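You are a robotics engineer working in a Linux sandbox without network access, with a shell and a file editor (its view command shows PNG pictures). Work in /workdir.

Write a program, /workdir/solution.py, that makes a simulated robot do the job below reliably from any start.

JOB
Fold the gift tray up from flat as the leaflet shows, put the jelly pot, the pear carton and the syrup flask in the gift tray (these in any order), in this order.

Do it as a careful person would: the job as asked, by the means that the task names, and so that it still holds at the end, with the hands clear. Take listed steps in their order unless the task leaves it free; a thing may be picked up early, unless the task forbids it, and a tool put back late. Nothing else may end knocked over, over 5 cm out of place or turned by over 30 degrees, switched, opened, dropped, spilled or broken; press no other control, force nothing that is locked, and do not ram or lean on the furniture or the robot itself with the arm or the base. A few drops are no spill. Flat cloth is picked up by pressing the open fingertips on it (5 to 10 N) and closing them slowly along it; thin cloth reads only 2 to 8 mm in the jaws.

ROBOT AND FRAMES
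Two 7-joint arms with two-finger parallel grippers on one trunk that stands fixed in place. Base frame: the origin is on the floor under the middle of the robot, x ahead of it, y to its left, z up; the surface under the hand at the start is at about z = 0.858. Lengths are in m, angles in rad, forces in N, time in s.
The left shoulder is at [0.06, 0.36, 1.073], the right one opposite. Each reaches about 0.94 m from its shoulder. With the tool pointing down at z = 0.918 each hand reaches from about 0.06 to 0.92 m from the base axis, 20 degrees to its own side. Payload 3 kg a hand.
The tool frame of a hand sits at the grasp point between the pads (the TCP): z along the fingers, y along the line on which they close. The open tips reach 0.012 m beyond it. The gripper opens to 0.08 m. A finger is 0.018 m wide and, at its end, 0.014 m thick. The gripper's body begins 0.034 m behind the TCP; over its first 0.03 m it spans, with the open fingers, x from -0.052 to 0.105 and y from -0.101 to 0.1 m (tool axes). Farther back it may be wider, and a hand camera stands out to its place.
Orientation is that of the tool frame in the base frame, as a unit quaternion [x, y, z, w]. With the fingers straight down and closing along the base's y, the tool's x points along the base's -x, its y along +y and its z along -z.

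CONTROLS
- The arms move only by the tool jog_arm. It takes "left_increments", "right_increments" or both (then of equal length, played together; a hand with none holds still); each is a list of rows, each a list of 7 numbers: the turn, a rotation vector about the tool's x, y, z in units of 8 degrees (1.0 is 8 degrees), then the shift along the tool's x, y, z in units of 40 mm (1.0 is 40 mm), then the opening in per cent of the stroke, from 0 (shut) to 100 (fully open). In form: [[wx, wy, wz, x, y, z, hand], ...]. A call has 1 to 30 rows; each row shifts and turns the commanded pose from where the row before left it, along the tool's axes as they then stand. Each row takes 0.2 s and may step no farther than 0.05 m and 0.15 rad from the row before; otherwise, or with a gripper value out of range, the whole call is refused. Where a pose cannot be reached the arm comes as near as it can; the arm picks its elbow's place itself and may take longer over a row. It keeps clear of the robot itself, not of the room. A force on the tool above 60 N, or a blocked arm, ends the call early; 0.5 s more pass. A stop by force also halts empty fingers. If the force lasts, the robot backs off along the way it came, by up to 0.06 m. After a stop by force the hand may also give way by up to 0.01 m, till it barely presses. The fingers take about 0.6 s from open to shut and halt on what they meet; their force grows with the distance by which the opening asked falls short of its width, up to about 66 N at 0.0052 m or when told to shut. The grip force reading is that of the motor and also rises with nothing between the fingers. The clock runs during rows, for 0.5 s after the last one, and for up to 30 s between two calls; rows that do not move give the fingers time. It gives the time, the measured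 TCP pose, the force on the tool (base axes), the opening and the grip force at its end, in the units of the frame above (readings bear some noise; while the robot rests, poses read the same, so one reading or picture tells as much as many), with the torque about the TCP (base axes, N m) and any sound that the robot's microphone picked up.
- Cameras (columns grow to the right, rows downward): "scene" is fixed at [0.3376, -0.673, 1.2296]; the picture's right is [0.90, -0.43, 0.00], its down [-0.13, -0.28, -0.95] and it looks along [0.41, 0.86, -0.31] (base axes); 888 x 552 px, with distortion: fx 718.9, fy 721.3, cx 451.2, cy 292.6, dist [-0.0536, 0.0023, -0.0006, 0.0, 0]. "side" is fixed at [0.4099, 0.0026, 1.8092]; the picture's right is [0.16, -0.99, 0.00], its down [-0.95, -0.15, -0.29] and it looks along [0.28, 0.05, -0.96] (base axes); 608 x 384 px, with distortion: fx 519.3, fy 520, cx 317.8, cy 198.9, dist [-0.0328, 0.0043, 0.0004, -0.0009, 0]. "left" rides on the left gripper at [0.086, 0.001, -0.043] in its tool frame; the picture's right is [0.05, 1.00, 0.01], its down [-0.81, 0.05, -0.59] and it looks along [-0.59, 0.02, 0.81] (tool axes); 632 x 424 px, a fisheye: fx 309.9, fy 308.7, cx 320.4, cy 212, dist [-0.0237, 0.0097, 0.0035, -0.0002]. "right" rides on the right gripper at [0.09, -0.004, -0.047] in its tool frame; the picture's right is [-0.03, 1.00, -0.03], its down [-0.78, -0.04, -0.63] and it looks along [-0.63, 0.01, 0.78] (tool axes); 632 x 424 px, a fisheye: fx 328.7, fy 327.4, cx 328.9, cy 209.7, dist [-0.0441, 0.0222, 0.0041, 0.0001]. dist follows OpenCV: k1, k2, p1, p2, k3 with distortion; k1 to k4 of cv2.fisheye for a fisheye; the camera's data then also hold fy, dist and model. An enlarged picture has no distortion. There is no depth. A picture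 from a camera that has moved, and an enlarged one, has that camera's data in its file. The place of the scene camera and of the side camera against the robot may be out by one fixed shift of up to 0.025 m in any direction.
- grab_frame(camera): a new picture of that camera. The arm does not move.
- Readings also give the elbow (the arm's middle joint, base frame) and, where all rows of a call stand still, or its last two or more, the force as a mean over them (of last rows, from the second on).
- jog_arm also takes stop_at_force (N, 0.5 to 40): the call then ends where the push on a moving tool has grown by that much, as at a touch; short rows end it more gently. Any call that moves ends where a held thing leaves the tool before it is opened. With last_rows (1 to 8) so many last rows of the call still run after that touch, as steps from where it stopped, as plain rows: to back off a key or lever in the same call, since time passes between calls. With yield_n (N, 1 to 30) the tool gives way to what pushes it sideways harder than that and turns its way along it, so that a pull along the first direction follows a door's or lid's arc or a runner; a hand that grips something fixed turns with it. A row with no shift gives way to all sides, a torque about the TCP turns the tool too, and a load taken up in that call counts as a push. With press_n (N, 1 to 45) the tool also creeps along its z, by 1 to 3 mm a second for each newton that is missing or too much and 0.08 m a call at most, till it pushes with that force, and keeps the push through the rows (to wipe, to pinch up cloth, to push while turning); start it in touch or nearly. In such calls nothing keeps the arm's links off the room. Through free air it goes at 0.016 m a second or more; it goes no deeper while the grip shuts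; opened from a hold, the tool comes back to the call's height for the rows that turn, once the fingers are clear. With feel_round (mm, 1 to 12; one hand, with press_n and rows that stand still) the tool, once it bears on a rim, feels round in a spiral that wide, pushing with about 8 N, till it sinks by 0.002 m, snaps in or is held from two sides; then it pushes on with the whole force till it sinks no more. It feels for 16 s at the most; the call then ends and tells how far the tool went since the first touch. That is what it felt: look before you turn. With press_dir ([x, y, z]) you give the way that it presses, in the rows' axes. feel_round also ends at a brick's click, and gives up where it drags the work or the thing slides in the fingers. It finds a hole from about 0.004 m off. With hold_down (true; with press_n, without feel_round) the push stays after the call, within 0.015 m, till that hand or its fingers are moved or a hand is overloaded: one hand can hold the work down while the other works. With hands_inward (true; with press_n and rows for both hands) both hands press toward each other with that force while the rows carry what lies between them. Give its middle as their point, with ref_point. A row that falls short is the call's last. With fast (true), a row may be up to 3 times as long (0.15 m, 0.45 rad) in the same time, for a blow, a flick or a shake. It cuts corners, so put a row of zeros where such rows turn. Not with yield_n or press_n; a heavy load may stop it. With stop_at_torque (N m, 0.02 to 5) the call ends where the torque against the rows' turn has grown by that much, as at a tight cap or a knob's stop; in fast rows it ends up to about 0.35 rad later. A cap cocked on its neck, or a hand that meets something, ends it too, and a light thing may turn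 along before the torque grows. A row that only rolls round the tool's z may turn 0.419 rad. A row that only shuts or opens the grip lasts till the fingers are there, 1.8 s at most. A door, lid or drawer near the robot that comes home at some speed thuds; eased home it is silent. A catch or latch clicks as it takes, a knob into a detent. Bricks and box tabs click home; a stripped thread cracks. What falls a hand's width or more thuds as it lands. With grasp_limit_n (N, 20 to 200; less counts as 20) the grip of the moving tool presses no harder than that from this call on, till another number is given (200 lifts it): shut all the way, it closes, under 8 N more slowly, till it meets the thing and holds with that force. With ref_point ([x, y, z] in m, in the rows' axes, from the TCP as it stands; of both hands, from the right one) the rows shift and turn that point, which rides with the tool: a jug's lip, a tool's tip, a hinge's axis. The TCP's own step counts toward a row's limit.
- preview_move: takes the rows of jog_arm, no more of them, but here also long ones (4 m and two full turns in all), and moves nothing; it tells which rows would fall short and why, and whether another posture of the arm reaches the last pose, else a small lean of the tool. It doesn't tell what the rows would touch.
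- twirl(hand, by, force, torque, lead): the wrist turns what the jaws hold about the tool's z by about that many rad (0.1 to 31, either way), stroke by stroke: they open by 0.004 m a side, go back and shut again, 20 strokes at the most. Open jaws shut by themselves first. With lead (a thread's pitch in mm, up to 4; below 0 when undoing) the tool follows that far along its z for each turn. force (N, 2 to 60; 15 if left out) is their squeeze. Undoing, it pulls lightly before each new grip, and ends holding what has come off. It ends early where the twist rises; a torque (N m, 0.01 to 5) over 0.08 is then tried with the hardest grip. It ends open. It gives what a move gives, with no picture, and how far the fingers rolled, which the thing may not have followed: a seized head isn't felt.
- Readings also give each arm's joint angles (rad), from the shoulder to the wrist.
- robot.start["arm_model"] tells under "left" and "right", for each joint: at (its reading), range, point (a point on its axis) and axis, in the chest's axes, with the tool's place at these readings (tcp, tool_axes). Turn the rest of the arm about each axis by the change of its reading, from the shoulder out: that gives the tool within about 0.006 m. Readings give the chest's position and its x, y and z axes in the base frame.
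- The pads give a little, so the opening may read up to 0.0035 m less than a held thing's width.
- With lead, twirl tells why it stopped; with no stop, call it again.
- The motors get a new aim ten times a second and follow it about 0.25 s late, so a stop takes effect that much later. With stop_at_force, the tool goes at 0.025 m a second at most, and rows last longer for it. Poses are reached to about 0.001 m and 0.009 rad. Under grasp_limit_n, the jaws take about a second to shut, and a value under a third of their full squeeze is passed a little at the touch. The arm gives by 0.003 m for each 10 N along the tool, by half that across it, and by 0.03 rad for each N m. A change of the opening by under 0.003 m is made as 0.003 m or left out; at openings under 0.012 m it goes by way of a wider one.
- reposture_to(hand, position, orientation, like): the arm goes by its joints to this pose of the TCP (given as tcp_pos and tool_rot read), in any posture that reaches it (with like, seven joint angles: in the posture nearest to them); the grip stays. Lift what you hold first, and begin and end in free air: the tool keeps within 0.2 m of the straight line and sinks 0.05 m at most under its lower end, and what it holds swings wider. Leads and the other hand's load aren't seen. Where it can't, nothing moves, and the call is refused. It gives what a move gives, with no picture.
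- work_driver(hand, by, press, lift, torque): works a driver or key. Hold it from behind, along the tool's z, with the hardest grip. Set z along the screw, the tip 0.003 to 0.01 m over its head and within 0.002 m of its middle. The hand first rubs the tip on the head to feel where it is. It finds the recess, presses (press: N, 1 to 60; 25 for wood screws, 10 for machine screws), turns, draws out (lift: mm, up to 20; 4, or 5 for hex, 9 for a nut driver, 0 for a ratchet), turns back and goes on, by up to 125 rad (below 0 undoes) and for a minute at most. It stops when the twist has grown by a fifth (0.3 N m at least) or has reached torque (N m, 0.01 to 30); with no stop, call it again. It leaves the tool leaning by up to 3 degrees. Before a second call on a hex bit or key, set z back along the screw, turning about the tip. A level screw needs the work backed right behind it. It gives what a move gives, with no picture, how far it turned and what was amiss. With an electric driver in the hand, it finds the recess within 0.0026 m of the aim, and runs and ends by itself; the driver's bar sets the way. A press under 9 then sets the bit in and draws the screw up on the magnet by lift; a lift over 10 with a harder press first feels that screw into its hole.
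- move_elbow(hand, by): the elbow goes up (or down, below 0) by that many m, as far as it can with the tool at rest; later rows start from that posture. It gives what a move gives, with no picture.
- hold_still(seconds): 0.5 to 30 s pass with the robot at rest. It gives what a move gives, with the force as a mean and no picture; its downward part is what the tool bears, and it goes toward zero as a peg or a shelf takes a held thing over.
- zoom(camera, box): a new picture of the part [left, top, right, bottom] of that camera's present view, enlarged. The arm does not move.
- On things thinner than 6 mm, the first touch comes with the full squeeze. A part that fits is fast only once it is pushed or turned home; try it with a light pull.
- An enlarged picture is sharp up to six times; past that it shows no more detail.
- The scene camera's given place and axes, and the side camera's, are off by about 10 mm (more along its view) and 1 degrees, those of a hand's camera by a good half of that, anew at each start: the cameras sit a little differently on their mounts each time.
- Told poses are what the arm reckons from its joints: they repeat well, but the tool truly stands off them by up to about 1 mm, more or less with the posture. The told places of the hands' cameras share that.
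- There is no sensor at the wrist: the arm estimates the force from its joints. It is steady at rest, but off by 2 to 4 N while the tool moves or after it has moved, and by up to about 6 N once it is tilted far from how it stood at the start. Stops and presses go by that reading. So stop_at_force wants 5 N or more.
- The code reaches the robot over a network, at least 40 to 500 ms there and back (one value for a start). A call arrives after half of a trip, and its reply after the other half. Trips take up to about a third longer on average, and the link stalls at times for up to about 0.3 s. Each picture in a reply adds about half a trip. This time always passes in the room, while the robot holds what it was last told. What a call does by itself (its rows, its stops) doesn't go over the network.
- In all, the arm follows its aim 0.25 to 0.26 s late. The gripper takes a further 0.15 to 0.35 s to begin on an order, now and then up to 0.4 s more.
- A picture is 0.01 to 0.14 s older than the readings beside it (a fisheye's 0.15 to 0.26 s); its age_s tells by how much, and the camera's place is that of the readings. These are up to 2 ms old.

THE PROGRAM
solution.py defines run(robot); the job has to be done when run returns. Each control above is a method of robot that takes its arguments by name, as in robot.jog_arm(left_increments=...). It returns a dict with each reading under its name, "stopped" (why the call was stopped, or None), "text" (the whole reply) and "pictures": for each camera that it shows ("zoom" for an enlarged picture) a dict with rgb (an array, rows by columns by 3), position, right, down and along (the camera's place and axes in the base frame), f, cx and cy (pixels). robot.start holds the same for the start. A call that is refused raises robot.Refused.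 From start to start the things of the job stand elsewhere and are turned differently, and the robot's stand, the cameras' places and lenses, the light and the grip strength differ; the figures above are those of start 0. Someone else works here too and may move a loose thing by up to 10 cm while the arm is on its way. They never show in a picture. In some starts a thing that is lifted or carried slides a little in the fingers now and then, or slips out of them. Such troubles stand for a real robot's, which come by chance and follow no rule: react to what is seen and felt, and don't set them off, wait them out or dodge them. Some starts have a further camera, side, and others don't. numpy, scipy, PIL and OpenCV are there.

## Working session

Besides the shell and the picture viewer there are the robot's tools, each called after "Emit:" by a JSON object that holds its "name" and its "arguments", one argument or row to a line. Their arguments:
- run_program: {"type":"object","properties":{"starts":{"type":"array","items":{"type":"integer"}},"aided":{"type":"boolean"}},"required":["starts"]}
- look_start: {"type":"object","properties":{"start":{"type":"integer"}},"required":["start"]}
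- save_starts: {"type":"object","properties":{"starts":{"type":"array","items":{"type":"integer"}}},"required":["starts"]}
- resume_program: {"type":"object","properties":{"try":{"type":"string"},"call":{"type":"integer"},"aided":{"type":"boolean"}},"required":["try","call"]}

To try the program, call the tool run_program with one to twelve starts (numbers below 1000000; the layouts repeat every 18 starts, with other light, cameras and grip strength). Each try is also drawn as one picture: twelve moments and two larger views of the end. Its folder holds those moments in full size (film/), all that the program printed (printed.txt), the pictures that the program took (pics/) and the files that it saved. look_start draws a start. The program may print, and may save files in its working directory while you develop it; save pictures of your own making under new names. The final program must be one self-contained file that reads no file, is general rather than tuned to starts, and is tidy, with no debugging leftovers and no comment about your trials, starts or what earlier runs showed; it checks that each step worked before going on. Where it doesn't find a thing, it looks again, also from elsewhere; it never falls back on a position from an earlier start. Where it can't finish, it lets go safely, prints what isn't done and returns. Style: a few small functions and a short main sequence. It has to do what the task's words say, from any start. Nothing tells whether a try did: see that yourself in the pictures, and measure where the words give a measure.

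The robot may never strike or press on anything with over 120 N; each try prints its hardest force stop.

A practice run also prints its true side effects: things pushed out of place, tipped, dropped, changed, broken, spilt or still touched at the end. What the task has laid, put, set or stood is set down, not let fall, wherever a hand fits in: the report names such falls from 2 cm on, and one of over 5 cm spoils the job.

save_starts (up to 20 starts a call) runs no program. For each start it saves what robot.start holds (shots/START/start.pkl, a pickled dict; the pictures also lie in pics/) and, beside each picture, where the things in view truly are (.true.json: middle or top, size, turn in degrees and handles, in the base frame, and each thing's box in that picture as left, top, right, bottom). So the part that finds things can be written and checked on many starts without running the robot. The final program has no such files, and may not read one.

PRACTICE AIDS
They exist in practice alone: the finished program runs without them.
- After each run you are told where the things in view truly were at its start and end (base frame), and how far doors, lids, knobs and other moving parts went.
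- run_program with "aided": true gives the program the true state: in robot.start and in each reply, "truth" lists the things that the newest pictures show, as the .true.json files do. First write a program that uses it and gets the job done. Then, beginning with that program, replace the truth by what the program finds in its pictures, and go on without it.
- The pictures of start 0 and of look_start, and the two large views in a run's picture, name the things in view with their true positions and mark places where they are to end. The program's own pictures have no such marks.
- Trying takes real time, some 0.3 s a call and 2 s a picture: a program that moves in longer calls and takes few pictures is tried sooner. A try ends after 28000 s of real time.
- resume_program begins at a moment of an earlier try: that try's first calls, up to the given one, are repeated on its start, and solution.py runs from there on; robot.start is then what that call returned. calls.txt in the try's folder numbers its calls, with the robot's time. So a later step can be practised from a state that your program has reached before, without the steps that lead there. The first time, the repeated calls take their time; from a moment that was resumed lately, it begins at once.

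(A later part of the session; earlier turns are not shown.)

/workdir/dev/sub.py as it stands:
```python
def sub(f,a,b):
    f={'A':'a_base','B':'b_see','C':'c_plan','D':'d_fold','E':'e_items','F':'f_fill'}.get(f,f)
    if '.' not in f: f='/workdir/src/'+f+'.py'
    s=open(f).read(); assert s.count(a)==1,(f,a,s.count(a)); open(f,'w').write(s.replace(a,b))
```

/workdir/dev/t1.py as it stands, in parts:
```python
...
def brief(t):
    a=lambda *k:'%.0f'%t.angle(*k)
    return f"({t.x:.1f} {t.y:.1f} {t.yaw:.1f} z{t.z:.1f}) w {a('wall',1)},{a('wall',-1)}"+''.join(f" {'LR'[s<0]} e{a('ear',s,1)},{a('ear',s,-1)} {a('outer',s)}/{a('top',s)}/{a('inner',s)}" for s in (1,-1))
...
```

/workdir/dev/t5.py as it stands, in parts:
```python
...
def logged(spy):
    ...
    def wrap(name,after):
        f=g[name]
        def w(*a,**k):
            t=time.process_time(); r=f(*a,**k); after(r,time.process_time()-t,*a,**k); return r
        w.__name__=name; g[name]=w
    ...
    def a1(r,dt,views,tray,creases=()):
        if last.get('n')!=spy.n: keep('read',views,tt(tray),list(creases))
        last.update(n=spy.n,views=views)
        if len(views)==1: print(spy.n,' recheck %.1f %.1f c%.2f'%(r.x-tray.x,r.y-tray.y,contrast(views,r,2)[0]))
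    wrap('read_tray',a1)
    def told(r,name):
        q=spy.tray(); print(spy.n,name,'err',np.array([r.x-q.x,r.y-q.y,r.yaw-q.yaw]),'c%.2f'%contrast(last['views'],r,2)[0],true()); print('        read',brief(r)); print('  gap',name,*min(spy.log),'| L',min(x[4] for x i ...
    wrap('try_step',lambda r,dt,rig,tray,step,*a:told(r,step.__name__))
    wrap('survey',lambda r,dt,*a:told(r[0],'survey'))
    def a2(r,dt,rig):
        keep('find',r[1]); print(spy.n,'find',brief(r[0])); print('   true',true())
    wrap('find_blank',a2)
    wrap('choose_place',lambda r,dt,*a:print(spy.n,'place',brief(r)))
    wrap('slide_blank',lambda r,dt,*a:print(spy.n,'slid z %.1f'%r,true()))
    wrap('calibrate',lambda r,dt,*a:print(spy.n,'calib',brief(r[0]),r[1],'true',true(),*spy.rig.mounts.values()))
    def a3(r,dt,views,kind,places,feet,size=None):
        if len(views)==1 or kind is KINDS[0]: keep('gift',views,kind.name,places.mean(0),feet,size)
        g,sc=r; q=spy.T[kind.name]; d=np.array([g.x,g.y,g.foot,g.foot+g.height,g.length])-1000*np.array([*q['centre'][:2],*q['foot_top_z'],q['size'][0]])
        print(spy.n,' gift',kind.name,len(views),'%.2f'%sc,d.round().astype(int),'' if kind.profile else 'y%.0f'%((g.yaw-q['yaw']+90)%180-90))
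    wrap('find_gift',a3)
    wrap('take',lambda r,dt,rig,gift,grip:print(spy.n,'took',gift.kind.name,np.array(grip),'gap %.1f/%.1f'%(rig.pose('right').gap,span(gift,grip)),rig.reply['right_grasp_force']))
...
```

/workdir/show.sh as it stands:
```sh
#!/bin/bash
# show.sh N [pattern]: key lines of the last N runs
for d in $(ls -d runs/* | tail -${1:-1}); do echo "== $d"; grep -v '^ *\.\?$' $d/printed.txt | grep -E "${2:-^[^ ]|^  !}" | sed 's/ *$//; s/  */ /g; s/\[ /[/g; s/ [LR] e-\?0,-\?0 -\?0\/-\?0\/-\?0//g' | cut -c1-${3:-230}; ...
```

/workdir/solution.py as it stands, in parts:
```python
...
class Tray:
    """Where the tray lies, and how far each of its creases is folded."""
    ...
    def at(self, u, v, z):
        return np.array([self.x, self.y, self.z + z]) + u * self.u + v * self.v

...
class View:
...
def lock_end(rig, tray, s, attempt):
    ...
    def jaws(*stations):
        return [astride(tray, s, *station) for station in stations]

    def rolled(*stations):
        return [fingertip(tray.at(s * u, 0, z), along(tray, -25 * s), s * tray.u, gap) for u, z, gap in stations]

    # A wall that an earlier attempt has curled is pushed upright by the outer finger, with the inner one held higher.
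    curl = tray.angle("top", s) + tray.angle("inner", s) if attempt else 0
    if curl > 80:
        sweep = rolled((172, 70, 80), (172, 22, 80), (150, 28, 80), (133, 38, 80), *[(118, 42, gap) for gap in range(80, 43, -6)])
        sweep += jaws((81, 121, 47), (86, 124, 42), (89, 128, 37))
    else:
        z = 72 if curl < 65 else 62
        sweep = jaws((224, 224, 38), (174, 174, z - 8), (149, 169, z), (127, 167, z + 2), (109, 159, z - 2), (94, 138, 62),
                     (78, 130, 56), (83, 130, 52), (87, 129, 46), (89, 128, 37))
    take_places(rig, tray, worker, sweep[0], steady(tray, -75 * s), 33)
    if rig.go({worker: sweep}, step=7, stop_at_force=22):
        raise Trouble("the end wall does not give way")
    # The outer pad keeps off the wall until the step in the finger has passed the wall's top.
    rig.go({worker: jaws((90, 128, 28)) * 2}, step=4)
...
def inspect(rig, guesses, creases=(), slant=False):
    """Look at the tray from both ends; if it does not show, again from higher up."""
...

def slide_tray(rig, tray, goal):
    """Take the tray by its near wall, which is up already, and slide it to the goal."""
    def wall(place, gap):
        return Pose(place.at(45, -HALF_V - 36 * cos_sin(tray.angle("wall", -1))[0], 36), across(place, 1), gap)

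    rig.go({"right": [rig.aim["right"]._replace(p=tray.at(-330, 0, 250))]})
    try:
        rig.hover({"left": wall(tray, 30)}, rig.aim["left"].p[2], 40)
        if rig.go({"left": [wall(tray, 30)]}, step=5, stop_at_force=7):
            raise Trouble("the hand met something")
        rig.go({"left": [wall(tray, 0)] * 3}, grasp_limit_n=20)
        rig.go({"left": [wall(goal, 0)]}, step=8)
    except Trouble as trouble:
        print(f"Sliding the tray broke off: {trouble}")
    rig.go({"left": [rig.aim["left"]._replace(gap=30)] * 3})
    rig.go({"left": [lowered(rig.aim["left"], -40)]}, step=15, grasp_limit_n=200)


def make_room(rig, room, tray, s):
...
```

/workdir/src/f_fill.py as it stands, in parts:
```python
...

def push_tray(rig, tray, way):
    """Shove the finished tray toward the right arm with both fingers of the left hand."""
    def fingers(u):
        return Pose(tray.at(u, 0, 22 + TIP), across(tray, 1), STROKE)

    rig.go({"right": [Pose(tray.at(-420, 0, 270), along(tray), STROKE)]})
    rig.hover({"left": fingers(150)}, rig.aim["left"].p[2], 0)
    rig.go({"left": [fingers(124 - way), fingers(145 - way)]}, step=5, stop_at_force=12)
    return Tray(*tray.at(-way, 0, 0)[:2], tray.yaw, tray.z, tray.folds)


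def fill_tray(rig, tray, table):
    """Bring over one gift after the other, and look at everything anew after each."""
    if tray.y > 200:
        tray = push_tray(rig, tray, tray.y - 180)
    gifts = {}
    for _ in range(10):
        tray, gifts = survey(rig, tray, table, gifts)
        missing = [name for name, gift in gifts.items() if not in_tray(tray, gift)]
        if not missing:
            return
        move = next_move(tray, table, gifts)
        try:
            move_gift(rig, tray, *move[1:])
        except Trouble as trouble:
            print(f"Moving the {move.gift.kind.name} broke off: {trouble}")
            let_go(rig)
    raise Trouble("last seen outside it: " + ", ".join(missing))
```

```bash
cd /workdir && ./show.sh 2 '^[^ ]|^  !' 130 | awk '/^==/{n=0} {n++; if(n==2||n==1||(n>8&&n<30)||/click|TROUB/)print}' | sed 's/rows[0-9]* wp[0-9]* //'
```

```text
== runs/125_start40
(505.8 311.8 -10.1 z855.5) w 88,88 L e90,90 89/89/90 R e86,86 52/11/79
E10 101..181 z86.9 F1,-0,1 g80.0/0 e85.7,85.7 51.7/10.7/78.9 [-4.7 2.1 31.3]
E11 101..181 z86.9 F1,-0,1 g80.0/0 e85.7,85.7 51.6/10.7/78.9 [-2.1 0.1 33.3]
E12 101..181 z86.9 F1,0,1 g80.0/0 e85.7,85.7 51.6/10.7/78.9 [-2.1 0.4 33.2]
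E13 101..181 z38.5 F1,-1,1 g80.0/0 e85.7,85.7 51.6/10.7/78.9 [-2.4 0.3 34. ]
E14 79..159 z44.2 F2,-0,-1 g80.0/0 e85.7,85.7 51.6/10.7/78.9 [-2. -0.1 34.1]
E15 62..142 z54.1 F3,1,-0 g80.0/0 e87.1,87.0 63.5/10.7/78.9 [-1.6 0. 33.6]
E16 48..128 z58.0 F3,1,-0 g80.0/0 e89.1,89.1 84.1/10.7/78.9 [-1.7 0.2 33.6]
E17 53..127 z57.7 F1,-1,0 g74.2/0 e89.2,89.2 85.4/10.7/78.9 [-1.6 0.4 33.6]
E18 59..127 z56.4 F1,0,1 g68.2/0 e89.1,89.1 84.9/10.7/78.9 [-1.6 0.3 33.7]
E19 64..126 z54.9 F2,0,0 g62.4/1 e89.2,89.2 85.7/10.6/78.8 [-1.6 0.3 33.6]
E20 70..126 z53.7 F2,-0,1 g56.3/0 e89.2,89.2 85.4/10.6/78.8 [-1.5 0.3 33.5]
E21 76..126 z51.7 F2,-0,0 g50.6/1 e89.1,89.1 84.6/10.6/78.8 [-1.5 0.2 33.6]
E22 81..126 z50.7 F2,1,1 g44.5/1 e89.2,89.2 85.2/10.6/79.4 [-1.4 0.4 33.5]
E23 81..121 z47.5 F2,-0,0 g39.7/1 e89.0,88.9 83.0/12.9/99.5 [-1.4 -0.7 33.7]
E24 86..125 z42.6 F2,-0,-0 g39.4/0 e88.5,88.5 78.6/14.0/108.9 [-1.4 0.5 33.5]
E25 87..127 z40.5 F-3,1,5 g40.0/2 e88.5,88.5 78.1/14.0/111.9 [-1.2 -0.1 33.5]
E26 87..124 z39.4 F-1,-1,17 g37.1/1 e88.9,88.9 78.9/11.9/114.4 [-0.5 0.3 32.9]
l e[100 595 1296] az-29(5) q[79 -45 -90 149 -58 61 -64] r e[211 -149 1271] az52(53) q[55 38 -3 88 3 53 62]
TROUBLE the inner wall jams
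== runs/126_start40
(506.0 313.0 -9.8 z855.5) w 88,0 L e90,90 89/89/90 R e84,84 37/10/79
E10 102..181 z85.6 F1,-0,1 g79.4/0 e84.1,84.1 38.8/10.4/78.8 [-6.4 2.2 35.3]
E11 102..181 z85.6 F1,-0,1 g79.4/0 e84.1,84.1 38.9/10.4/78.8 [-6.3 2. 35.2]
E12 102..181 z37.1 F1,0,-1 g79.4/0 e84.1,84.1 39.2/10.4/78.8 [-2.9 -0.2 34.3]
E13 80..159 z43.4 F2,0,-1 g79.4/0 e84.6,84.6 41.7/10.4/78.8 [-3.3 -0.3 34.1]
E14 62..142 z53.4 F2,-0,-1 g79.7/0 e87.2,87.2 63.7/10.4/78.8 [-2.8 0. 34.3]
E15 48..127 z56.7 F3,0,-2 g79.7/1 e89.1,89.1 84.6/10.4/78.8 [-3.1 -0.5 34.2]
E16 53..127 z55.9 F2,0,-1 g73.9/0 e89.1,89.1 84.8/10.4/78.8 [-2.9 -0.2 34.1]
E17 58..126 z54.7 F1,-0,0 g67.8/1 e89.2,89.2 85.7/10.4/78.7 [-2.8 -0.1 34. ]
E18 64..126 z53.7 F3,-1,-2 g62.1/1 e89.2,89.2 85.3/10.4/78.7 [-2.6 -0.3 33.9]
E19 70..126 z52.0 F2,-1,-0 g56.0/1 e89.2,89.2 85.3/10.4/78.7 [-2.6 -0.2 34. ]
E20 76..126 z51.2 F2,-2,-1 g50.2/1 e89.2,89.2 84.9/10.4/78.7 [-2.5 -0.3 34. ]
E21 81..126 z49.4 F2,-1,-1 g44.2/1 e89.1,89.1 84.8/10.7/81.5 [-2.7 -0.1 34. ]
E22 81..121 z46.3 F2,-1,2 g40.3/0 e88.9,88.9 82.1/13.1/101.3 [-2.3 -1. 33.9]
E23 87..124 z41.7 F2,-1,0 g37.4/1 e88.6,88.6 78.5/14.4/110.5 [-2.5 -0.1 33.8]
E24 88..125 z40.6 F-3,1,6 g37.8/3 e88.6,88.6 78.4/14.4/111.8 [-2.6 -0.3 34.1]
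E25 88..125 z39.3 F-0,-2,18 g37.8/1 e89.8,89.8 79.4/12.1/114.7 [-1.5 -0.1 33.2]
l e[106 565 1323] az-25(5) q[80 -38 -90 149 -52 55 -68] r e[222 -156 1270] az54(53) q[50 38 3 88 -2 53 63]
TROUBLE the inner wall jams
```

```bash
cd /workdir && python3 - <<'E'
exec(open('/workdir/dev/sub.py').read())
sub('D','''        sweep = rolled((172, 70, 80), (172, 22, 80), (150, 28, 80), (133, 38, 80), *[(118, 42, gap) for gap in range(80, 43, -6)])
        sweep += jaws((81, 121, 47), (86, 124, 42), (89, 128, 37))
''','''        sweep = rolled((172, 70, 80), (172, 22, 80), (150, 28, 80), (133, 38, 80),
                       *[(117, 42, gap) for gap in range(80, 43, -6)], (116, 26, 38)) + jaws((88, 119, 28))
''')
E
cat src/*.py dev/t1.py dev/t6.py > solution.py
```

```text
(no output)
```

Emit:
{"name": "resume_program", "arguments": {
  "try": "118_start40",
  "call": 310,
  "aided": true
}}

```text
start 40: the program ran to its end; ended at 616 s after 49 calls; force stops 0; side effects: gift tray is still touched; picture: runs/127_start40/film.png
truly, at the start (base frame, m): gift tray middle [0.735, 0.206, 0.857], turned 65.0 degrees; jelly pot middle [0.551, -0.071, 0.899], turned -104.0 degrees; gift tray inside top [0.732, 0.208, 0.859], turned 65.0 degrees; pear carton middle [0.633, -0.087, 0.912], turned -139.0 degrees; syrup flask middle [0.704, -0.12, 0.931], turned -46.0 degrees; gift tray right board middle [0.627, -0.096, 0.862], turned -106.0 degrees; hazelnut cup middle [0.58, -0.33, 0.893], turned -176.0 degrees; gift tray back wall middle [0.653, 0.244, 0.857], turned to 0.0 degrees (shut 90.0, open 0.0); gift tray left inner wall middle [0.654, 0.032, 0.857], turned to 0.0 degrees (shut 90.0, open 0.0); gift tray right back ear middle [0.713,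 0.37, 0.857], turned to 0.0 degrees (shut 90.0, open 0.0); gift tray left wall top middle [0.666, 0.057, 0.857], turned to 0.0 degrees (shut 90.0, open 0.0); gift tray left back ear middle [0.596, 0.118, 0.857], turned to 0.0 degrees (shut 90.0, open 0.0); gift tray left outer wall middle [0.677, 0.081, 0.857], turned to 0.0 degrees (shut 90.0, open 0.0); gift tray right outer wall middle [0.794, 0.331, 0.857], turned to 0.0 degrees (shut 90.0, open 0.0); gift tray left front ear middle [0.757, 0.042, 0.857], turned to 0.0 degrees (shut 90.0, open 0.0); gift tray right wall top middle [0.805, 0.355, 0.857], turned to 0.0 degrees (shut 90.0, open 0.0)
truly, at the end (base frame, m): gift tray middle [0.507, 0.311, 0.857], turned 80.0 degrees; jelly pot middle [0.551, -0.071, 0.899], turned -104.0 degrees; gift tray inside top [0.503, 0.312, 0.859], turned 80.0 degrees; pear carton middle [0.633, -0.087, 0.912], turned -139.0 degrees; syrup flask middle [0.704, -0.12, 0.931], turned -46.0 degrees; gift tray left inner wall middle [0.488, 0.206, 0.882], turned to 90.9 degrees (shut 90.0, open 0.0); gift tray left outer wall middle [0.487, 0.199, 0.881], turned to 89.4 degrees (shut 90.0, open 0.0); gift tray left wall top middle [0.488, 0.202, 0.905], turned to 88.2 degrees (shut 90.0, open 0.0); gift tray left back ear middle [0.451, 0.209, 0.88], turned to 89.6 degrees (shut 90.0, open 0.0); gift tray left front ear middle [0.524, 0.196, 0.88], turned to 89.6 degrees (shut 90.0, open 0.0); gift tray back wall middle [0.441, 0.323, 0.881], turned to 89.4 degrees (shut 90.0, open 0.0); gift tray right inner wall middle [0.526, 0.416, 0.882], turned to 90.4 degrees (shut 90.0, open 0.0); gift tray right outer wall middle [0.527, 0.423, 0.881], turned to 89.4 degrees (shut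 90.0, open 0.0); gift tray right wall top middle [0.527, 0.419, 0.905], turned to 88.8 degrees (shut 90.0, open 0.0); gift tray right front ear middle [0.563, 0.413, 0.88], turned to 89.6 degrees (shut 90.0, open 0.0); gift tray front wall middle [0.573, 0.299, 0.881], turned to 89.4 degrees (shut 90.0, open 0.0)
truly, parts that move: gift tray back wall turns from 90 (shut) to 0 (open) degrees: 0 at the start, 0 to 89.4 on the way, 89.4 at the end; gift tray left inner wall turns from 90 (shut) to 0 (open) degrees: 0 at the start, 0 to 134.8 on the way, 90.9 at the end; gift tray right back ear turns from 90 (shut) to 0 (open) degrees: 0 at the start, 0 to 89.6 on the way, 89.6 at the end; gift tray left wall top turns from 90 (shut) to 0 (open) degrees: 0 at the start, 0 to 89.6 on the way, 88.2 at the end; gift tray left back ear turns from 90 (shut) to 0 (open) degrees: 0 at the start, 0 to 90.2 on the way, 89.6 at the end; gift tray left outer wall turns from 90 (shut) to 0 (open) degrees: 0 at the start, 0 to 90.7 on the way, 89.4 at the end; gift tray right outer wall turns from 90 (shut) to 0 (open) degrees: 0 at the start, 0 to 89.4 on the way, 89.4 at the end; gift tray left front ear turns from 90 (shut) to 0 (open) degrees: 0 at the start, 0 to 90.2 on the way, 89.6 at the end
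                                                                                                                                                                                                                                                                                                                                                                                                                                                                                                                                                                                                                                                                                                                                                                                                                                                                                                                                                                                                                                                                                                                                                                                                                                                                                                                                                                                                                                                                                                                                                                                                                                                                                                                                                                                                                                                                                                                                                                                                                                                                                                                                                                                                                                                                                                                                                                                                                                                                                                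                                                                                                  .
```

```bash
cd /workdir && ./show.sh 1 '^[^ ]|^  !' 130 | awk '/^==/{n=0} {n++; if(n==2||n==1||(n>18&&n<34)||/click|TROUB/)print}' | sed 's/rows[0-9]* wp[0-9]* //'
```

```text
== runs/127_start40
(506.0 313.0 -9.8 z855.5) w 88,0 L e90,90 89/89/90 R e84,84 37/10/79
E20 75..125 z51.2 F1,-1,-0 g50.2/1 e89.2,89.2 85.2/10.4/78.7 [-2.6 -0.3 33.7]
E21 81..125 z50.7 F1,1,0 g44.5/1 e89.2,89.2 85.3/10.5/79.4 [-2.7 -0.2 33.6]
E22 87..122 z33.7 F2,1,2 g35.5/0 e89.5,89.5 88.3/13.9/105.5 [-2.5 -0.2 33.7]
E23 88..118 z29.1 F-1,-0,2 g29.8/0 e89.3,89.3 87.1/16.2/125.7 [-1.6 -1.5 33.3]
E24 89..127 z29.4 F-6,-0,1 g38.4/3 e89.3,89.3 87.1/14.8/126.4 [-2.6 -0.5 33.8]
E25 96..118 z17.8 F-3,-0,7 g21.8/2 e90.2,90.2 90.7/25.9/134.8 [-1.7 -0.4 33.3]
E26 96..118 z16.4 F-2,-1,5 g21.8/2 e90.2,90.2 90.7/28.2/133.7 [-3.6 1.3 15.4]
E27 106..115 z11.9 F0,-1,8 g9.3/18 e90.0,90.0 90.7/54.2/123.8 [-1.4 -0.6 14.8]
E28 105..115 z9.0 F4,-2,14 g9.6/6 e90.0,90.0 90.6/57.8/120.7 [-1.1 -0.2 14.7]
E29 105..115 z8.9 F4,-3,22 g9.6/7 e90.0,90.0 90.5/58.6/120.0 [-0.7 -0.2 14.5]
E30 105..115 z8.7 F6,-3,30 g9.6/8 e89.9,89.9 90.4/60.3/118.3 [-0.2 -0.3 14.1]
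E31 105..115 z8.1 F6,-5,34 g9.9/9 e89.7,89.7 90.2/63.8/114.9 [0.1 -0.2 13.9]
E32 105..115 z7.7 F5,-3,37 g10.2/10 e89.6,89.6 89.9/67.7/111.0 [0.1 -0.1 13.9]
 ! 33 heard: click, click 13.9 38.1
E33 106..115 z6.3 F2,-2,38 g9.6/7 e89.6,89.6 89.4/83.6/96.9 [0. -0.1 13.9]
```

```bash
cd /workdir && python3 - <<'E'
exec(open('/workdir/dev/sub.py').read())
s=open('src/f_fill.py').read()
i=s.index('def push_tray('); j=s.index('def fill_tray(')
s=s[:i]+s[j:]
s=s.replace('''    if tray.y > 200:
        tray = push_tray(rig, tray, tray.y - 180)
''','''    if tray.y > 200:
        tray = slide_tray(rig, tray, Tray(*tray.at(180 - tray.y, 0, 0)[:2], tray.yaw, tray.z, tray.folds))
''').replace('"""Bring over one gift after the other, and look at everything anew after each."""','"""With the tray in the right arm\'s reach, bring over one gift after the other, and look anew after each."""')
open('src/f_fill.py','w').write(s)
sub('D','''    slide_tray(rig, tray, goal)
    return inspect(rig, [goal, tray], [("wall", 1), ("wall", -1)])
''','''    return slide_tray(rig, tray, goal)
''')
sub('D','''step=15, grasp_limit_n=200)
''','''step=15, grasp_limit_n=200)
    return inspect(rig, [goal, tray], [("wall", 1), ("wall", -1)])
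''')
sub('D','and slide it to the goal."""','and slide it to the goal. Returns it as seen."""')
sub('/workdir/dev/t5.py',"    wrap('survey',","    wrap('slide_tray',lambda r,dt,*a:told(r,'slide_tray'))\n    wrap('survey',")
sub('/workdir/dev/t5.py',"print(spy.n,'place',brief(r))","print(spy.n,'place',brief(r).split(' z')[0])")
E
cat src/*.py dev/t1.py dev/t5.py > solution.py
```

```text
(no output)
```

Emit:
{"name": "run_program", "arguments": {
  "starts": [37,38,40,41],
  "aided": true
}}

```text
start 37: the program ran to its end; ended at 832 s after 427 calls; force stops 1, the hardest at 60 N; side effects: none; picture: runs/128_start37/film.png
truly, at the start (base frame, m): gift tray middle [0.554, 0.249, 0.868], turned -74.0 degrees; jelly pot middle [0.554, -0.076, 0.908], turned -97.0 degrees; gift tray inside top [0.558, 0.25, 0.87], turned -74.0 degrees; pear carton middle [0.638, -0.026, 0.921], turned -173.0 degrees; syrup flask middle [0.729, 0.007, 0.944], turned 94.0 degrees; gift tray left outer wall middle [0.516, 0.381, 0.868], turned to 0.0 degrees (shut 90.0, open 0.0); gift tray left wall top middle [0.509, 0.407, 0.868], turned to 0.0 degrees (shut 90.0, open 0.0); gift tray left front ear middle [0.43, 0.358, 0.868], turned to 0.0 degrees (shut 90.0, open 0.0); gift tray left inner wall middle [0.502, 0.433, 0.868], turned to 0.0 degrees (shut 90.0, open 0.0); gift tray left back ear middle [0.602, 0.407, 0.868], turned to 0.0 degrees (shut 90.0, open 0.0); gift tray front wall middle [0.467, 0.224, 0.868], turned to 0.0 degrees (shut 90.0, open 0.0); gift tray back wall middle [0.641, 0.274, 0.868], turned to 0.0 degrees (shut 90.0, open 0.0); hazelnut cup middle [0.612, -0.24, 0.904], turned -112.0 degrees; juice glass middle [0.487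, 0.592, 0.909], turned 101.0 degrees; gift tray right board middle [0.642, -0.034, 0.873], turned -70.0 degrees; gift tray right outer wall middle [0.592, 0.117, 0.868], turned to 0.0 degrees (shut 90.0, open 0.0)
truly, at the end (base frame, m): gift tray middle [0.473, 0.183, 0.868], turned -100.0 degrees; jelly pot middle [0.462, 0.119, 0.899], turned -46.0 degrees; gift tray inside top [0.476, 0.183, 0.87], turned -100.0 degrees; pear carton middle [0.483, 0.24, 0.912], turned -100.0 degrees; syrup flask middle [0.451, 0.182, 0.935], turned 99.0 degrees; gift tray left wall top middle [0.491, 0.292, 0.916], turned to 88.2 degrees (shut 90.0, open 0.0); gift tray left inner wall middle [0.49, 0.288, 0.893], turned to 90.9 degrees (shut 90.0, open 0.0); gift tray left outer wall middle [0.492, 0.295, 0.892], turned to 89.4 degrees (shut 90.0, open 0.0); gift tray left front ear middle [0.454, 0.298, 0.891], turned to 89.6 degrees (shut 90.0, open 0.0); gift tray left back ear middle [0.527, 0.286, 0.891], turned to 89.6 degrees (shut 90.0, open 0.0); gift tray front wall middle [0.407, 0.195, 0.892], turned to 89.9 degrees (shut 90.0, open 0.0); gift tray back wall middle [0.538, 0.172, 0.892], turned to 90.6 degrees (shut 90.0, open 0.0); gift tray right board middle [0.642, -0.034, 0.873], turned -70.0 degrees; gift tray right wall top middle [0.454, 0.075, 0.916], turned to 87.4 degrees (shut 90.0, open 0.0); gift tray right inner wall middle [0.455, 0.079, 0.893], turned to 91.8 degrees (shut 90.0, open 0.0); gift tray right back ear middle [0.491, 0.069, 0.891], turned to 89.6 degrees (shut 90.0, open 0.0)
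truly, parts that move: gift tray left outer wall turns from 90 (shut) to 0 (open) degrees: 0 at the start, -0.1 to 90.6 on the way, 89.4 at the end; gift tray left wall top turns from 90 (shut) to 0 (open) degrees: 0 at the start, 0 to 89.8 on the way, 88.2 at the end; gift tray left front ear turns from 90 (shut) to 0 (open) degrees: 0 at the start, -78.9 to 157 on the way, 89.6 at the end; gift tray left inner wall turns from 90 (shut) to 0 (open) degrees: 0 at the start, 0 to 129.4 on the way, 90.9 at the end; gift tray left back ear turns from 90 (shut) to 0 (open) degrees: 0 at the start, -73.3 to 154.1 on the way, 89.6 at the end; gift tray front wall turns from 90 (shut) to 0 (open) degrees: 0 at the start, -0.1 to 161.2 on the way, 89.9 at the end; gift tray back wall turns from 90 (shut) to 0 (open) degrees: 0 at the start, -0.1 to 159.3 on the way, 90.6 at the end; gift tray right outer wall turns from 90 (shut) to 0 (open) degrees: 0 at the start, 0 to 90.7 on the way, 89.4 at the end
                                                                                                                                                                                                                                                                                                                                                                                                                                                                                                                                                                                                                                                                                                                                                                                                                                                                                                                                                                                                                                                                                                                                                                                                                                                                                                                                                                                                                                            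                                                                                                                                                                                                                                                                                                                                                                                                                                                                                                                                                                                                                                                                                                                                                                                                                                                                                                                                                                                                                                                                                                                                                      .

start 38: the program ran to its end; ended at 716 s after 374 calls; force stops 0; side effects: none; picture: runs/128_start38/film.png
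truly, at the start (base frame, m): gift tray middle [0.557, 0.203, 0.857], turned 92.0 degrees; jelly pot middle [0.495, -0.166, 0.898], turned 3.0 degrees; gift tray inside top [0.553, 0.203, 0.858], turned 92.0 degrees; pear carton middle [0.581, -0.178, 0.91], turned -6.0 degrees; syrup flask middle [0.669, -0.157, 0.932], turned 120.0 degrees; gift tray right board middle [0.575, -0.169, 0.861], turned -91.0 degrees; gift tray right outer wall middle [0.553, 0.34, 0.857], turned to 0.0 degrees (shut 90.0, open 0.0); gift tray front wall middle [0.648, 0.206, 0.857], turned to 0.0 degrees (shut 90.0, open 0.0); gift tray right wall top middle [0.552, 0.368, 0.857], turned to 0.0 degrees (shut 90.0, open 0.0); gift tray back wall middle [0.467, 0.2, 0.857], turned to 0.0 degrees (shut 90.0, open 0.0); gift tray right front ear middle [0.642, 0.345, 0.857], turned to 0.0 degrees (shut 90.0, open 0.0); gift tray right back ear middle [0.464, 0.339, 0.857], turned to 0.0 degrees (shut 90.0, open 0.0); hazelnut cup middle [0.581, -0.334, 0.893], turned -138.0 degrees; gift tray right inner wall middle [0.551, 0.395, 0.857], turned to 0.0 degrees (shut 90.0, open 0.0); gift tray left inner wall middle [0.563, 0.011, 0.857], turned to 0.0 degrees (shut 90.0, open 0.0); gift tray left wall top middle [0.562, 0.038, 0.857], turned to 0.0 degrees (shut 90.0, open 0.0)
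truly, at the end (base frame, m): gift tray middle [0.488, 0.18, 0.857], turned 90.0 degrees; jelly pot middle [0.489, 0.11, 0.889], turned 64.0 degrees; gift tray inside top [0.484, 0.18, 0.858], turned 90.0 degrees; pear carton middle [0.509, 0.242, 0.9], turned 0.0 degrees; syrup flask middle [0.467, 0.18, 0.922], turned 150.0 degrees; gift tray right wall top middle [0.487, 0.29, 0.905], turned to 88.4 degrees (shut 90.0, open 0.0); gift tray right inner wall middle [0.487, 0.286, 0.881], turned to 90.7 degrees (shut 90.0, open 0.0); gift tray right outer wall middle [0.487, 0.294, 0.881], turned to 89.4 degrees (shut 90.0, open 0.0); gift tray right back ear middle [0.45, 0.29, 0.879], turned to 89.6 degrees (shut 90.0, open 0.0); gift tray front wall middle [0.555, 0.181, 0.881], turned to 89.4 degrees (shut 90.0, open 0.0); gift tray back wall middle [0.422, 0.18, 0.881], turned to 89.9 degrees (shut 90.0, open 0.0); gift tray right board middle [0.575, -0.169, 0.861], turned -91.0 degrees; gift tray left wall top middle [0.489, 0.07, 0.905], turned to 87.7 degrees (shut 90.0, open 0.0); gift tray left inner wall middle [0.489, 0.074, 0.881], turned to 91.5 degrees (shut 90.0, open 0.0); gift tray left outer wall middle [0.489, 0.066, 0.881], turned to 89.4 degrees (shut 90.0, open 0.0); gift tray left front ear middle [0.526, 0.07, 0.88], turned to 89.6 degrees (shut 90.0, open 0.0)
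truly, parts that move: gift tray right outer wall turns from 90 (shut) to 0 (open) degrees: 0 at the start, -0.1 to 90.6 on the way, 89.4 at the end; gift tray front wall turns from 90 (shut) to 0 (open) degrees: 0 at the start, 0 to 159.5 on the way, 89.4 at the end; gift tray right wall top turns from 90 (shut) to 0 (open) degrees: 0 at the start, 0 to 89.9 on the way, 88.4 at the end; gift tray back wall turns from 90 (shut) to 0 (open) degrees: 0 at the start, -0.1 to 161.5 on the way, 89.9 at the end; gift tray right front ear turns from 90 (shut) to 0 (open) degrees: 0 at the start, -74.4 to 155.1 on the way, 89.6 at the end; gift tray right back ear turns from 90 (shut) to 0 (open) degrees: 0 at the start, -78.9 to 154.4 on the way, 89.6 at the end; gift tray right inner wall turns from 90 (shut) to 0 (open) degrees: 0 at the start, 0 to 130 on the way, 90.7 at the end; gift tray left inner wall turns from 90 (shut) to 0 (open) degrees: 0 at the start, 0 to 136.3 on the way, 91.5 at the end
                                                                                                                                                                                                                                                                                                                                                                                                                                                                                                                                                                                                                                                                                                                                                                                                                                                                                                                                                                                                                                                                                                                                                                                                                                                                                                                                                                                                                                          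                                                                                                                                                                                                                                                                                                                                                                                                                                                                                                                                                                                                                                                                                                                                                                                                                                                                                                                                                                                                                                                                                                                                                        .

start 40: the program ran to its end; ended at 656 s after 373 calls; force stops 0; side effects: none; picture: runs/128_start40/film.png
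truly, at the start (base frame, m): gift tray middle [0.735, 0.206, 0.857], turned 65.0 degrees; jelly pot middle [0.551, -0.071, 0.899], turned -104.0 degrees; gift tray inside top [0.732, 0.208, 0.859], turned 65.0 degrees; pear carton middle [0.633, -0.087, 0.912], turned -139.0 degrees; syrup flask middle [0.704, -0.12, 0.931], turned -46.0 degrees; gift tray right board middle [0.627, -0.096, 0.862], turned -106.0 degrees; hazelnut cup middle [0.58, -0.33, 0.893], turned -176.0 degrees; gift tray back wall middle [0.653, 0.244, 0.857], turned to 0.0 degrees (shut 90.0, open 0.0); gift tray left inner wall middle [0.654, 0.032, 0.857], turned to 0.0 degrees (shut 90.0, open 0.0); gift tray right back ear middle [0.713, 0.37, 0.857], turned to 0.0 degrees (shut 90.0, open 0.0); gift tray left wall top middle [0.666, 0.057, 0.857], turned to 0.0 degrees (shut 90.0, open 0.0); gift tray left back ear middle [0.596, 0.118, 0.857], turned to 0.0 degrees (shut 90.0, open 0.0); gift tray left outer wall middle [0.677, 0.081, 0.857], turned to 0.0 degrees (shut 90.0, open 0.0); gift tray right outer wall middle [0.794, 0.331, 0.857], turned to 0.0 degrees (shut 90.0, open 0.0); gift tray left front ear middle [0.757, 0.042, 0.857], turned to 0.0 degrees (shut 90.0, open 0.0); gift tray right wall top middle [0.805, 0.355, 0.857], turned to 0.0 degrees (shut 90.0, open 0.0)
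truly, at the end (base frame, m): gift tray middle [0.47, 0.182, 0.857], turned 81.0 degrees; jelly pot middle [0.461, 0.122, 0.889], turned -53.0 degrees; gift tray inside top [0.466, 0.182, 0.858], turned 81.0 degrees; pear carton middle [0.502, 0.241, 0.902], turned -9.0 degrees; syrup flask middle [0.449, 0.186, 0.921], turned -25.0 degrees; gift tray right wall top middle [0.488, 0.29, 0.905], turned to 88.7 degrees (shut 90.0, open 0.0); gift tray right inner wall middle [0.487, 0.287, 0.882], turned to 90.5 degrees (shut 90.0, open 0.0); gift tray right outer wall middle [0.488, 0.294, 0.881], turned to 89.4 degrees (shut 90.0, open 0.0); gift tray right back ear middle [0.451, 0.296, 0.88], turned to 89.6 degrees (shut 90.0, open 0.0); gift tray right front ear middle [0.524, 0.284, 0.88], turned to 89.6 degrees (shut 90.0, open 0.0); gift tray back wall middle [0.405, 0.192, 0.881], turned to 90.0 degrees (shut 90.0, open 0.0); gift tray front wall middle [0.536, 0.171, 0.881], turned to 89.4 degrees (shut 90.0, open 0.0); gift tray right board middle [0.627, -0.096, 0.862], turned -106.0 degrees; gift tray left wall top middle [0.453, 0.073, 0.905], turned to 87.6 degrees (shut 90.0, open 0.0); gift tray left inner wall middle [0.454, 0.076, 0.882], turned to 91.5 degrees (shut 90.0, open 0.0); gift tray left outer wall middle [0.453, 0.069, 0.881], turned to 89.4 degrees (shut 90.0, open 0.0)
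truly, parts that move: gift tray back wall turns from 90 (shut) to 0 (open) degrees: 0 at the start, -0.1 to 161.7 on the way, 90 at the end; gift tray left inner wall turns from 90 (shut) to 0 (open) degrees: 0 at the start, 0 to 136.3 on the way, 91.5 at the end; gift tray right back ear turns from 90 (shut) to 0 (open) degrees: 0 at the start, -78.9 to 153.7 on the way, 89.6 at the end; gift tray left wall top turns from 90 (shut) to 0 (open) degrees: 0 at the start, 0 to 89 on the way, 87.6 at the end; gift tray left back ear turns from 90 (shut) to 0 (open) degrees: 0 at the start, -78.9 to 154.2 on the way, 89.6 at the end; gift tray left outer wall turns from 90 (shut) to 0 (open) degrees: 0 at the start, -0.1 to 90.6 on the way, 89.4 at the end; gift tray right outer wall turns from 90 (shut) to 0 (open) degrees: 0 at the start, -0.1 to 90.5 on the way, 89.4 at the end; gift tray left front ear turns from 90 (shut) to 0 (open) degrees: 0 at the start, -66.5 to 154.5 on the way, 89.6 at the end
                                                                                                                                                                                                                                                                                                                                                                                                                                                                                                                                                                                                                                                                                                                                                                                                                                                                                                                                                                                                                                                                                                                                                                                                                                                                                                                                                                                                                                      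                                                                                                                                                                                                                                                                                                                                                                                                                                                                                                                                                                                                                                                                                                                                                                                                                                                                                                                                                                                                                                                                                                                                                            .

start 41: the program ran to its end; ended at 988 s after 508 calls; force stops 1, the hardest at 60 N; side effects: gt jelly was dropped, not set down; jelly pot was let fall 12 cm into its place; picture: runs/128_start41/film.png
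truly, at the start (base frame, m): gift tray middle [0.67, 0.102, 0.871], turned 94.0 degrees; jelly pot middle [0.564, -0.212, 0.914], turned 150.0 degrees; gift tray inside top [0.666, 0.101, 0.873], turned 94.0 degrees; pear carton middle [0.657, -0.214, 0.923], turned -132.0 degrees; syrup flask middle [0.739, -0.205, 0.951], turned -110.0 degrees; gift tray right back ear middle [0.572, 0.235, 0.871], turned to 0.0 degrees (shut 90.0, open 0.0); gift tray right outer wall middle [0.661, 0.239, 0.871], turned to 0.0 degrees (shut 90.0, open 0.0); gift tray right wall top middle [0.66, 0.266, 0.871], turned to 0.0 degrees (shut 90.0, open 0.0); gift tray right inner wall middle [0.658, 0.293, 0.871], turned to 0.0 degrees (shut 90.0, open 0.0); gift tray back wall middle [0.579, 0.096, 0.871], turned to 0.0 degrees (shut 90.0, open 0.0); gift tray right front ear middle [0.75, 0.246, 0.871], turned to 0.0 degrees (shut 90.0, open 0.0); juice glass middle [0.684, 0.436, 0.912], turned 86.0 degrees; hazelnut cup middle [0.639, -0.376, 0.907], turned -100.0 degrees; gift tray right board middle [0.649, -0.21, 0.875], turned -94.0 degrees; gift tray front wall middle [0.76, 0.107, 0.871], turned to 0.0 degrees (shut 90.0, open 0.0); orange half middle [0.799, 0.433, 0.902], turned 86.0 degrees
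truly, at the end (base frame, m): gift tray middle [0.504, 0.181, 0.871], turned 90.0 degrees; jelly pot middle [0.556, -0.078, 0.895], turned 176.0 degrees; gift tray inside top [0.5, 0.181, 0.873], turned 90.0 degrees; pear carton middle [0.657, -0.214, 0.923], turned -132.0 degrees; syrup flask middle [0.502, 0.245, 0.943], turned -80.0 degrees; hazelnut cup middle [0.64, -0.375, 0.907], turned -100.0 degrees; gift tray right board middle [0.649, -0.21, 0.875], turned -94.0 degrees; juice glass middle [0.691, 0.536, 0.912], turned 86.0 degrees; juice glass middle [0.684, 0.436, 0.912], turned 86.0 degrees; gift tray right wall top middle [0.503, 0.291, 0.919], turned to 89.2 degrees (shut 90.0, open 0.0); muesli bowl middle [0.812, -0.498, 0.9], turned 41.0 degrees; gift tray right outer wall middle [0.503, 0.295, 0.895], turned to 89.4 degrees (shut 90.0, open 0.0); gift tray right inner wall middle [0.503, 0.287, 0.896], turned to 90.0 degrees (shut 90.0, open 0.0); gift tray right back ear middle [0.466, 0.291, 0.894], turned to 89.6 degrees (shut 90.0, open 0.0); gift tray right front ear middle [0.54, 0.291, 0.894], turned to 89.6 degrees (shut 90.0, open 0.0); oat cup middle [0.653, -0.597, 0.907], turned -180.0 degrees
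truly, parts that move: gift tray right back ear turns from 90 (shut) to 0 (open) degrees: 0 at the start, -78.9 to 156.5 on the way, 89.6 at the end; gift tray right outer wall turns from 90 (shut) to 0 (open) degrees: 0 at the start, -0.1 to 90.6 on the way, 89.4 at the end; gift tray right wall top turns from 90 (shut) to 0 (open) degrees: 0 at the start, -0.8 to 90.8 on the way, 89.2 at the end; gift tray right inner wall turns from 90 (shut) to 0 (open) degrees: 0 at the start, -0.7 to 130.3 on the way, 90 at the end; gift tray back wall turns from 90 (shut) to 0 (open) degrees: 0 at the start, -0.1 to 161.4 on the way, 89.8 at the end; gift tray right front ear turns from 90 (shut) to 0 (open) degrees: 0 at the start, -75.3 to 155.9 on the way, 89.6 at the end; gift tray front wall turns from 90 (shut) to 0 (open) degrees: 0 at the start, -0.1 to 159.7 on the way, 89.4 at the end; gift tray left back ear turns from 90 (shut) to 0 (open) degrees: 0 at the start, -78.9 to 156.1 on the way, 89.6 at the end
                                                                                                                                                                                                                                                                                                                                                                                                                                                                                                                                                                                                                                                                                                                                                                                                                                                                                                                                                                                                                                                                                                                                                                                                                                                                                                                                                                                                                               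                                                                                                                                                                                                                                                                                                                                                                                                                                                                                                                                                                                                                                                                                                                                                                                                                                                                                                                                                                                                                                                                                                                                                                   .
```

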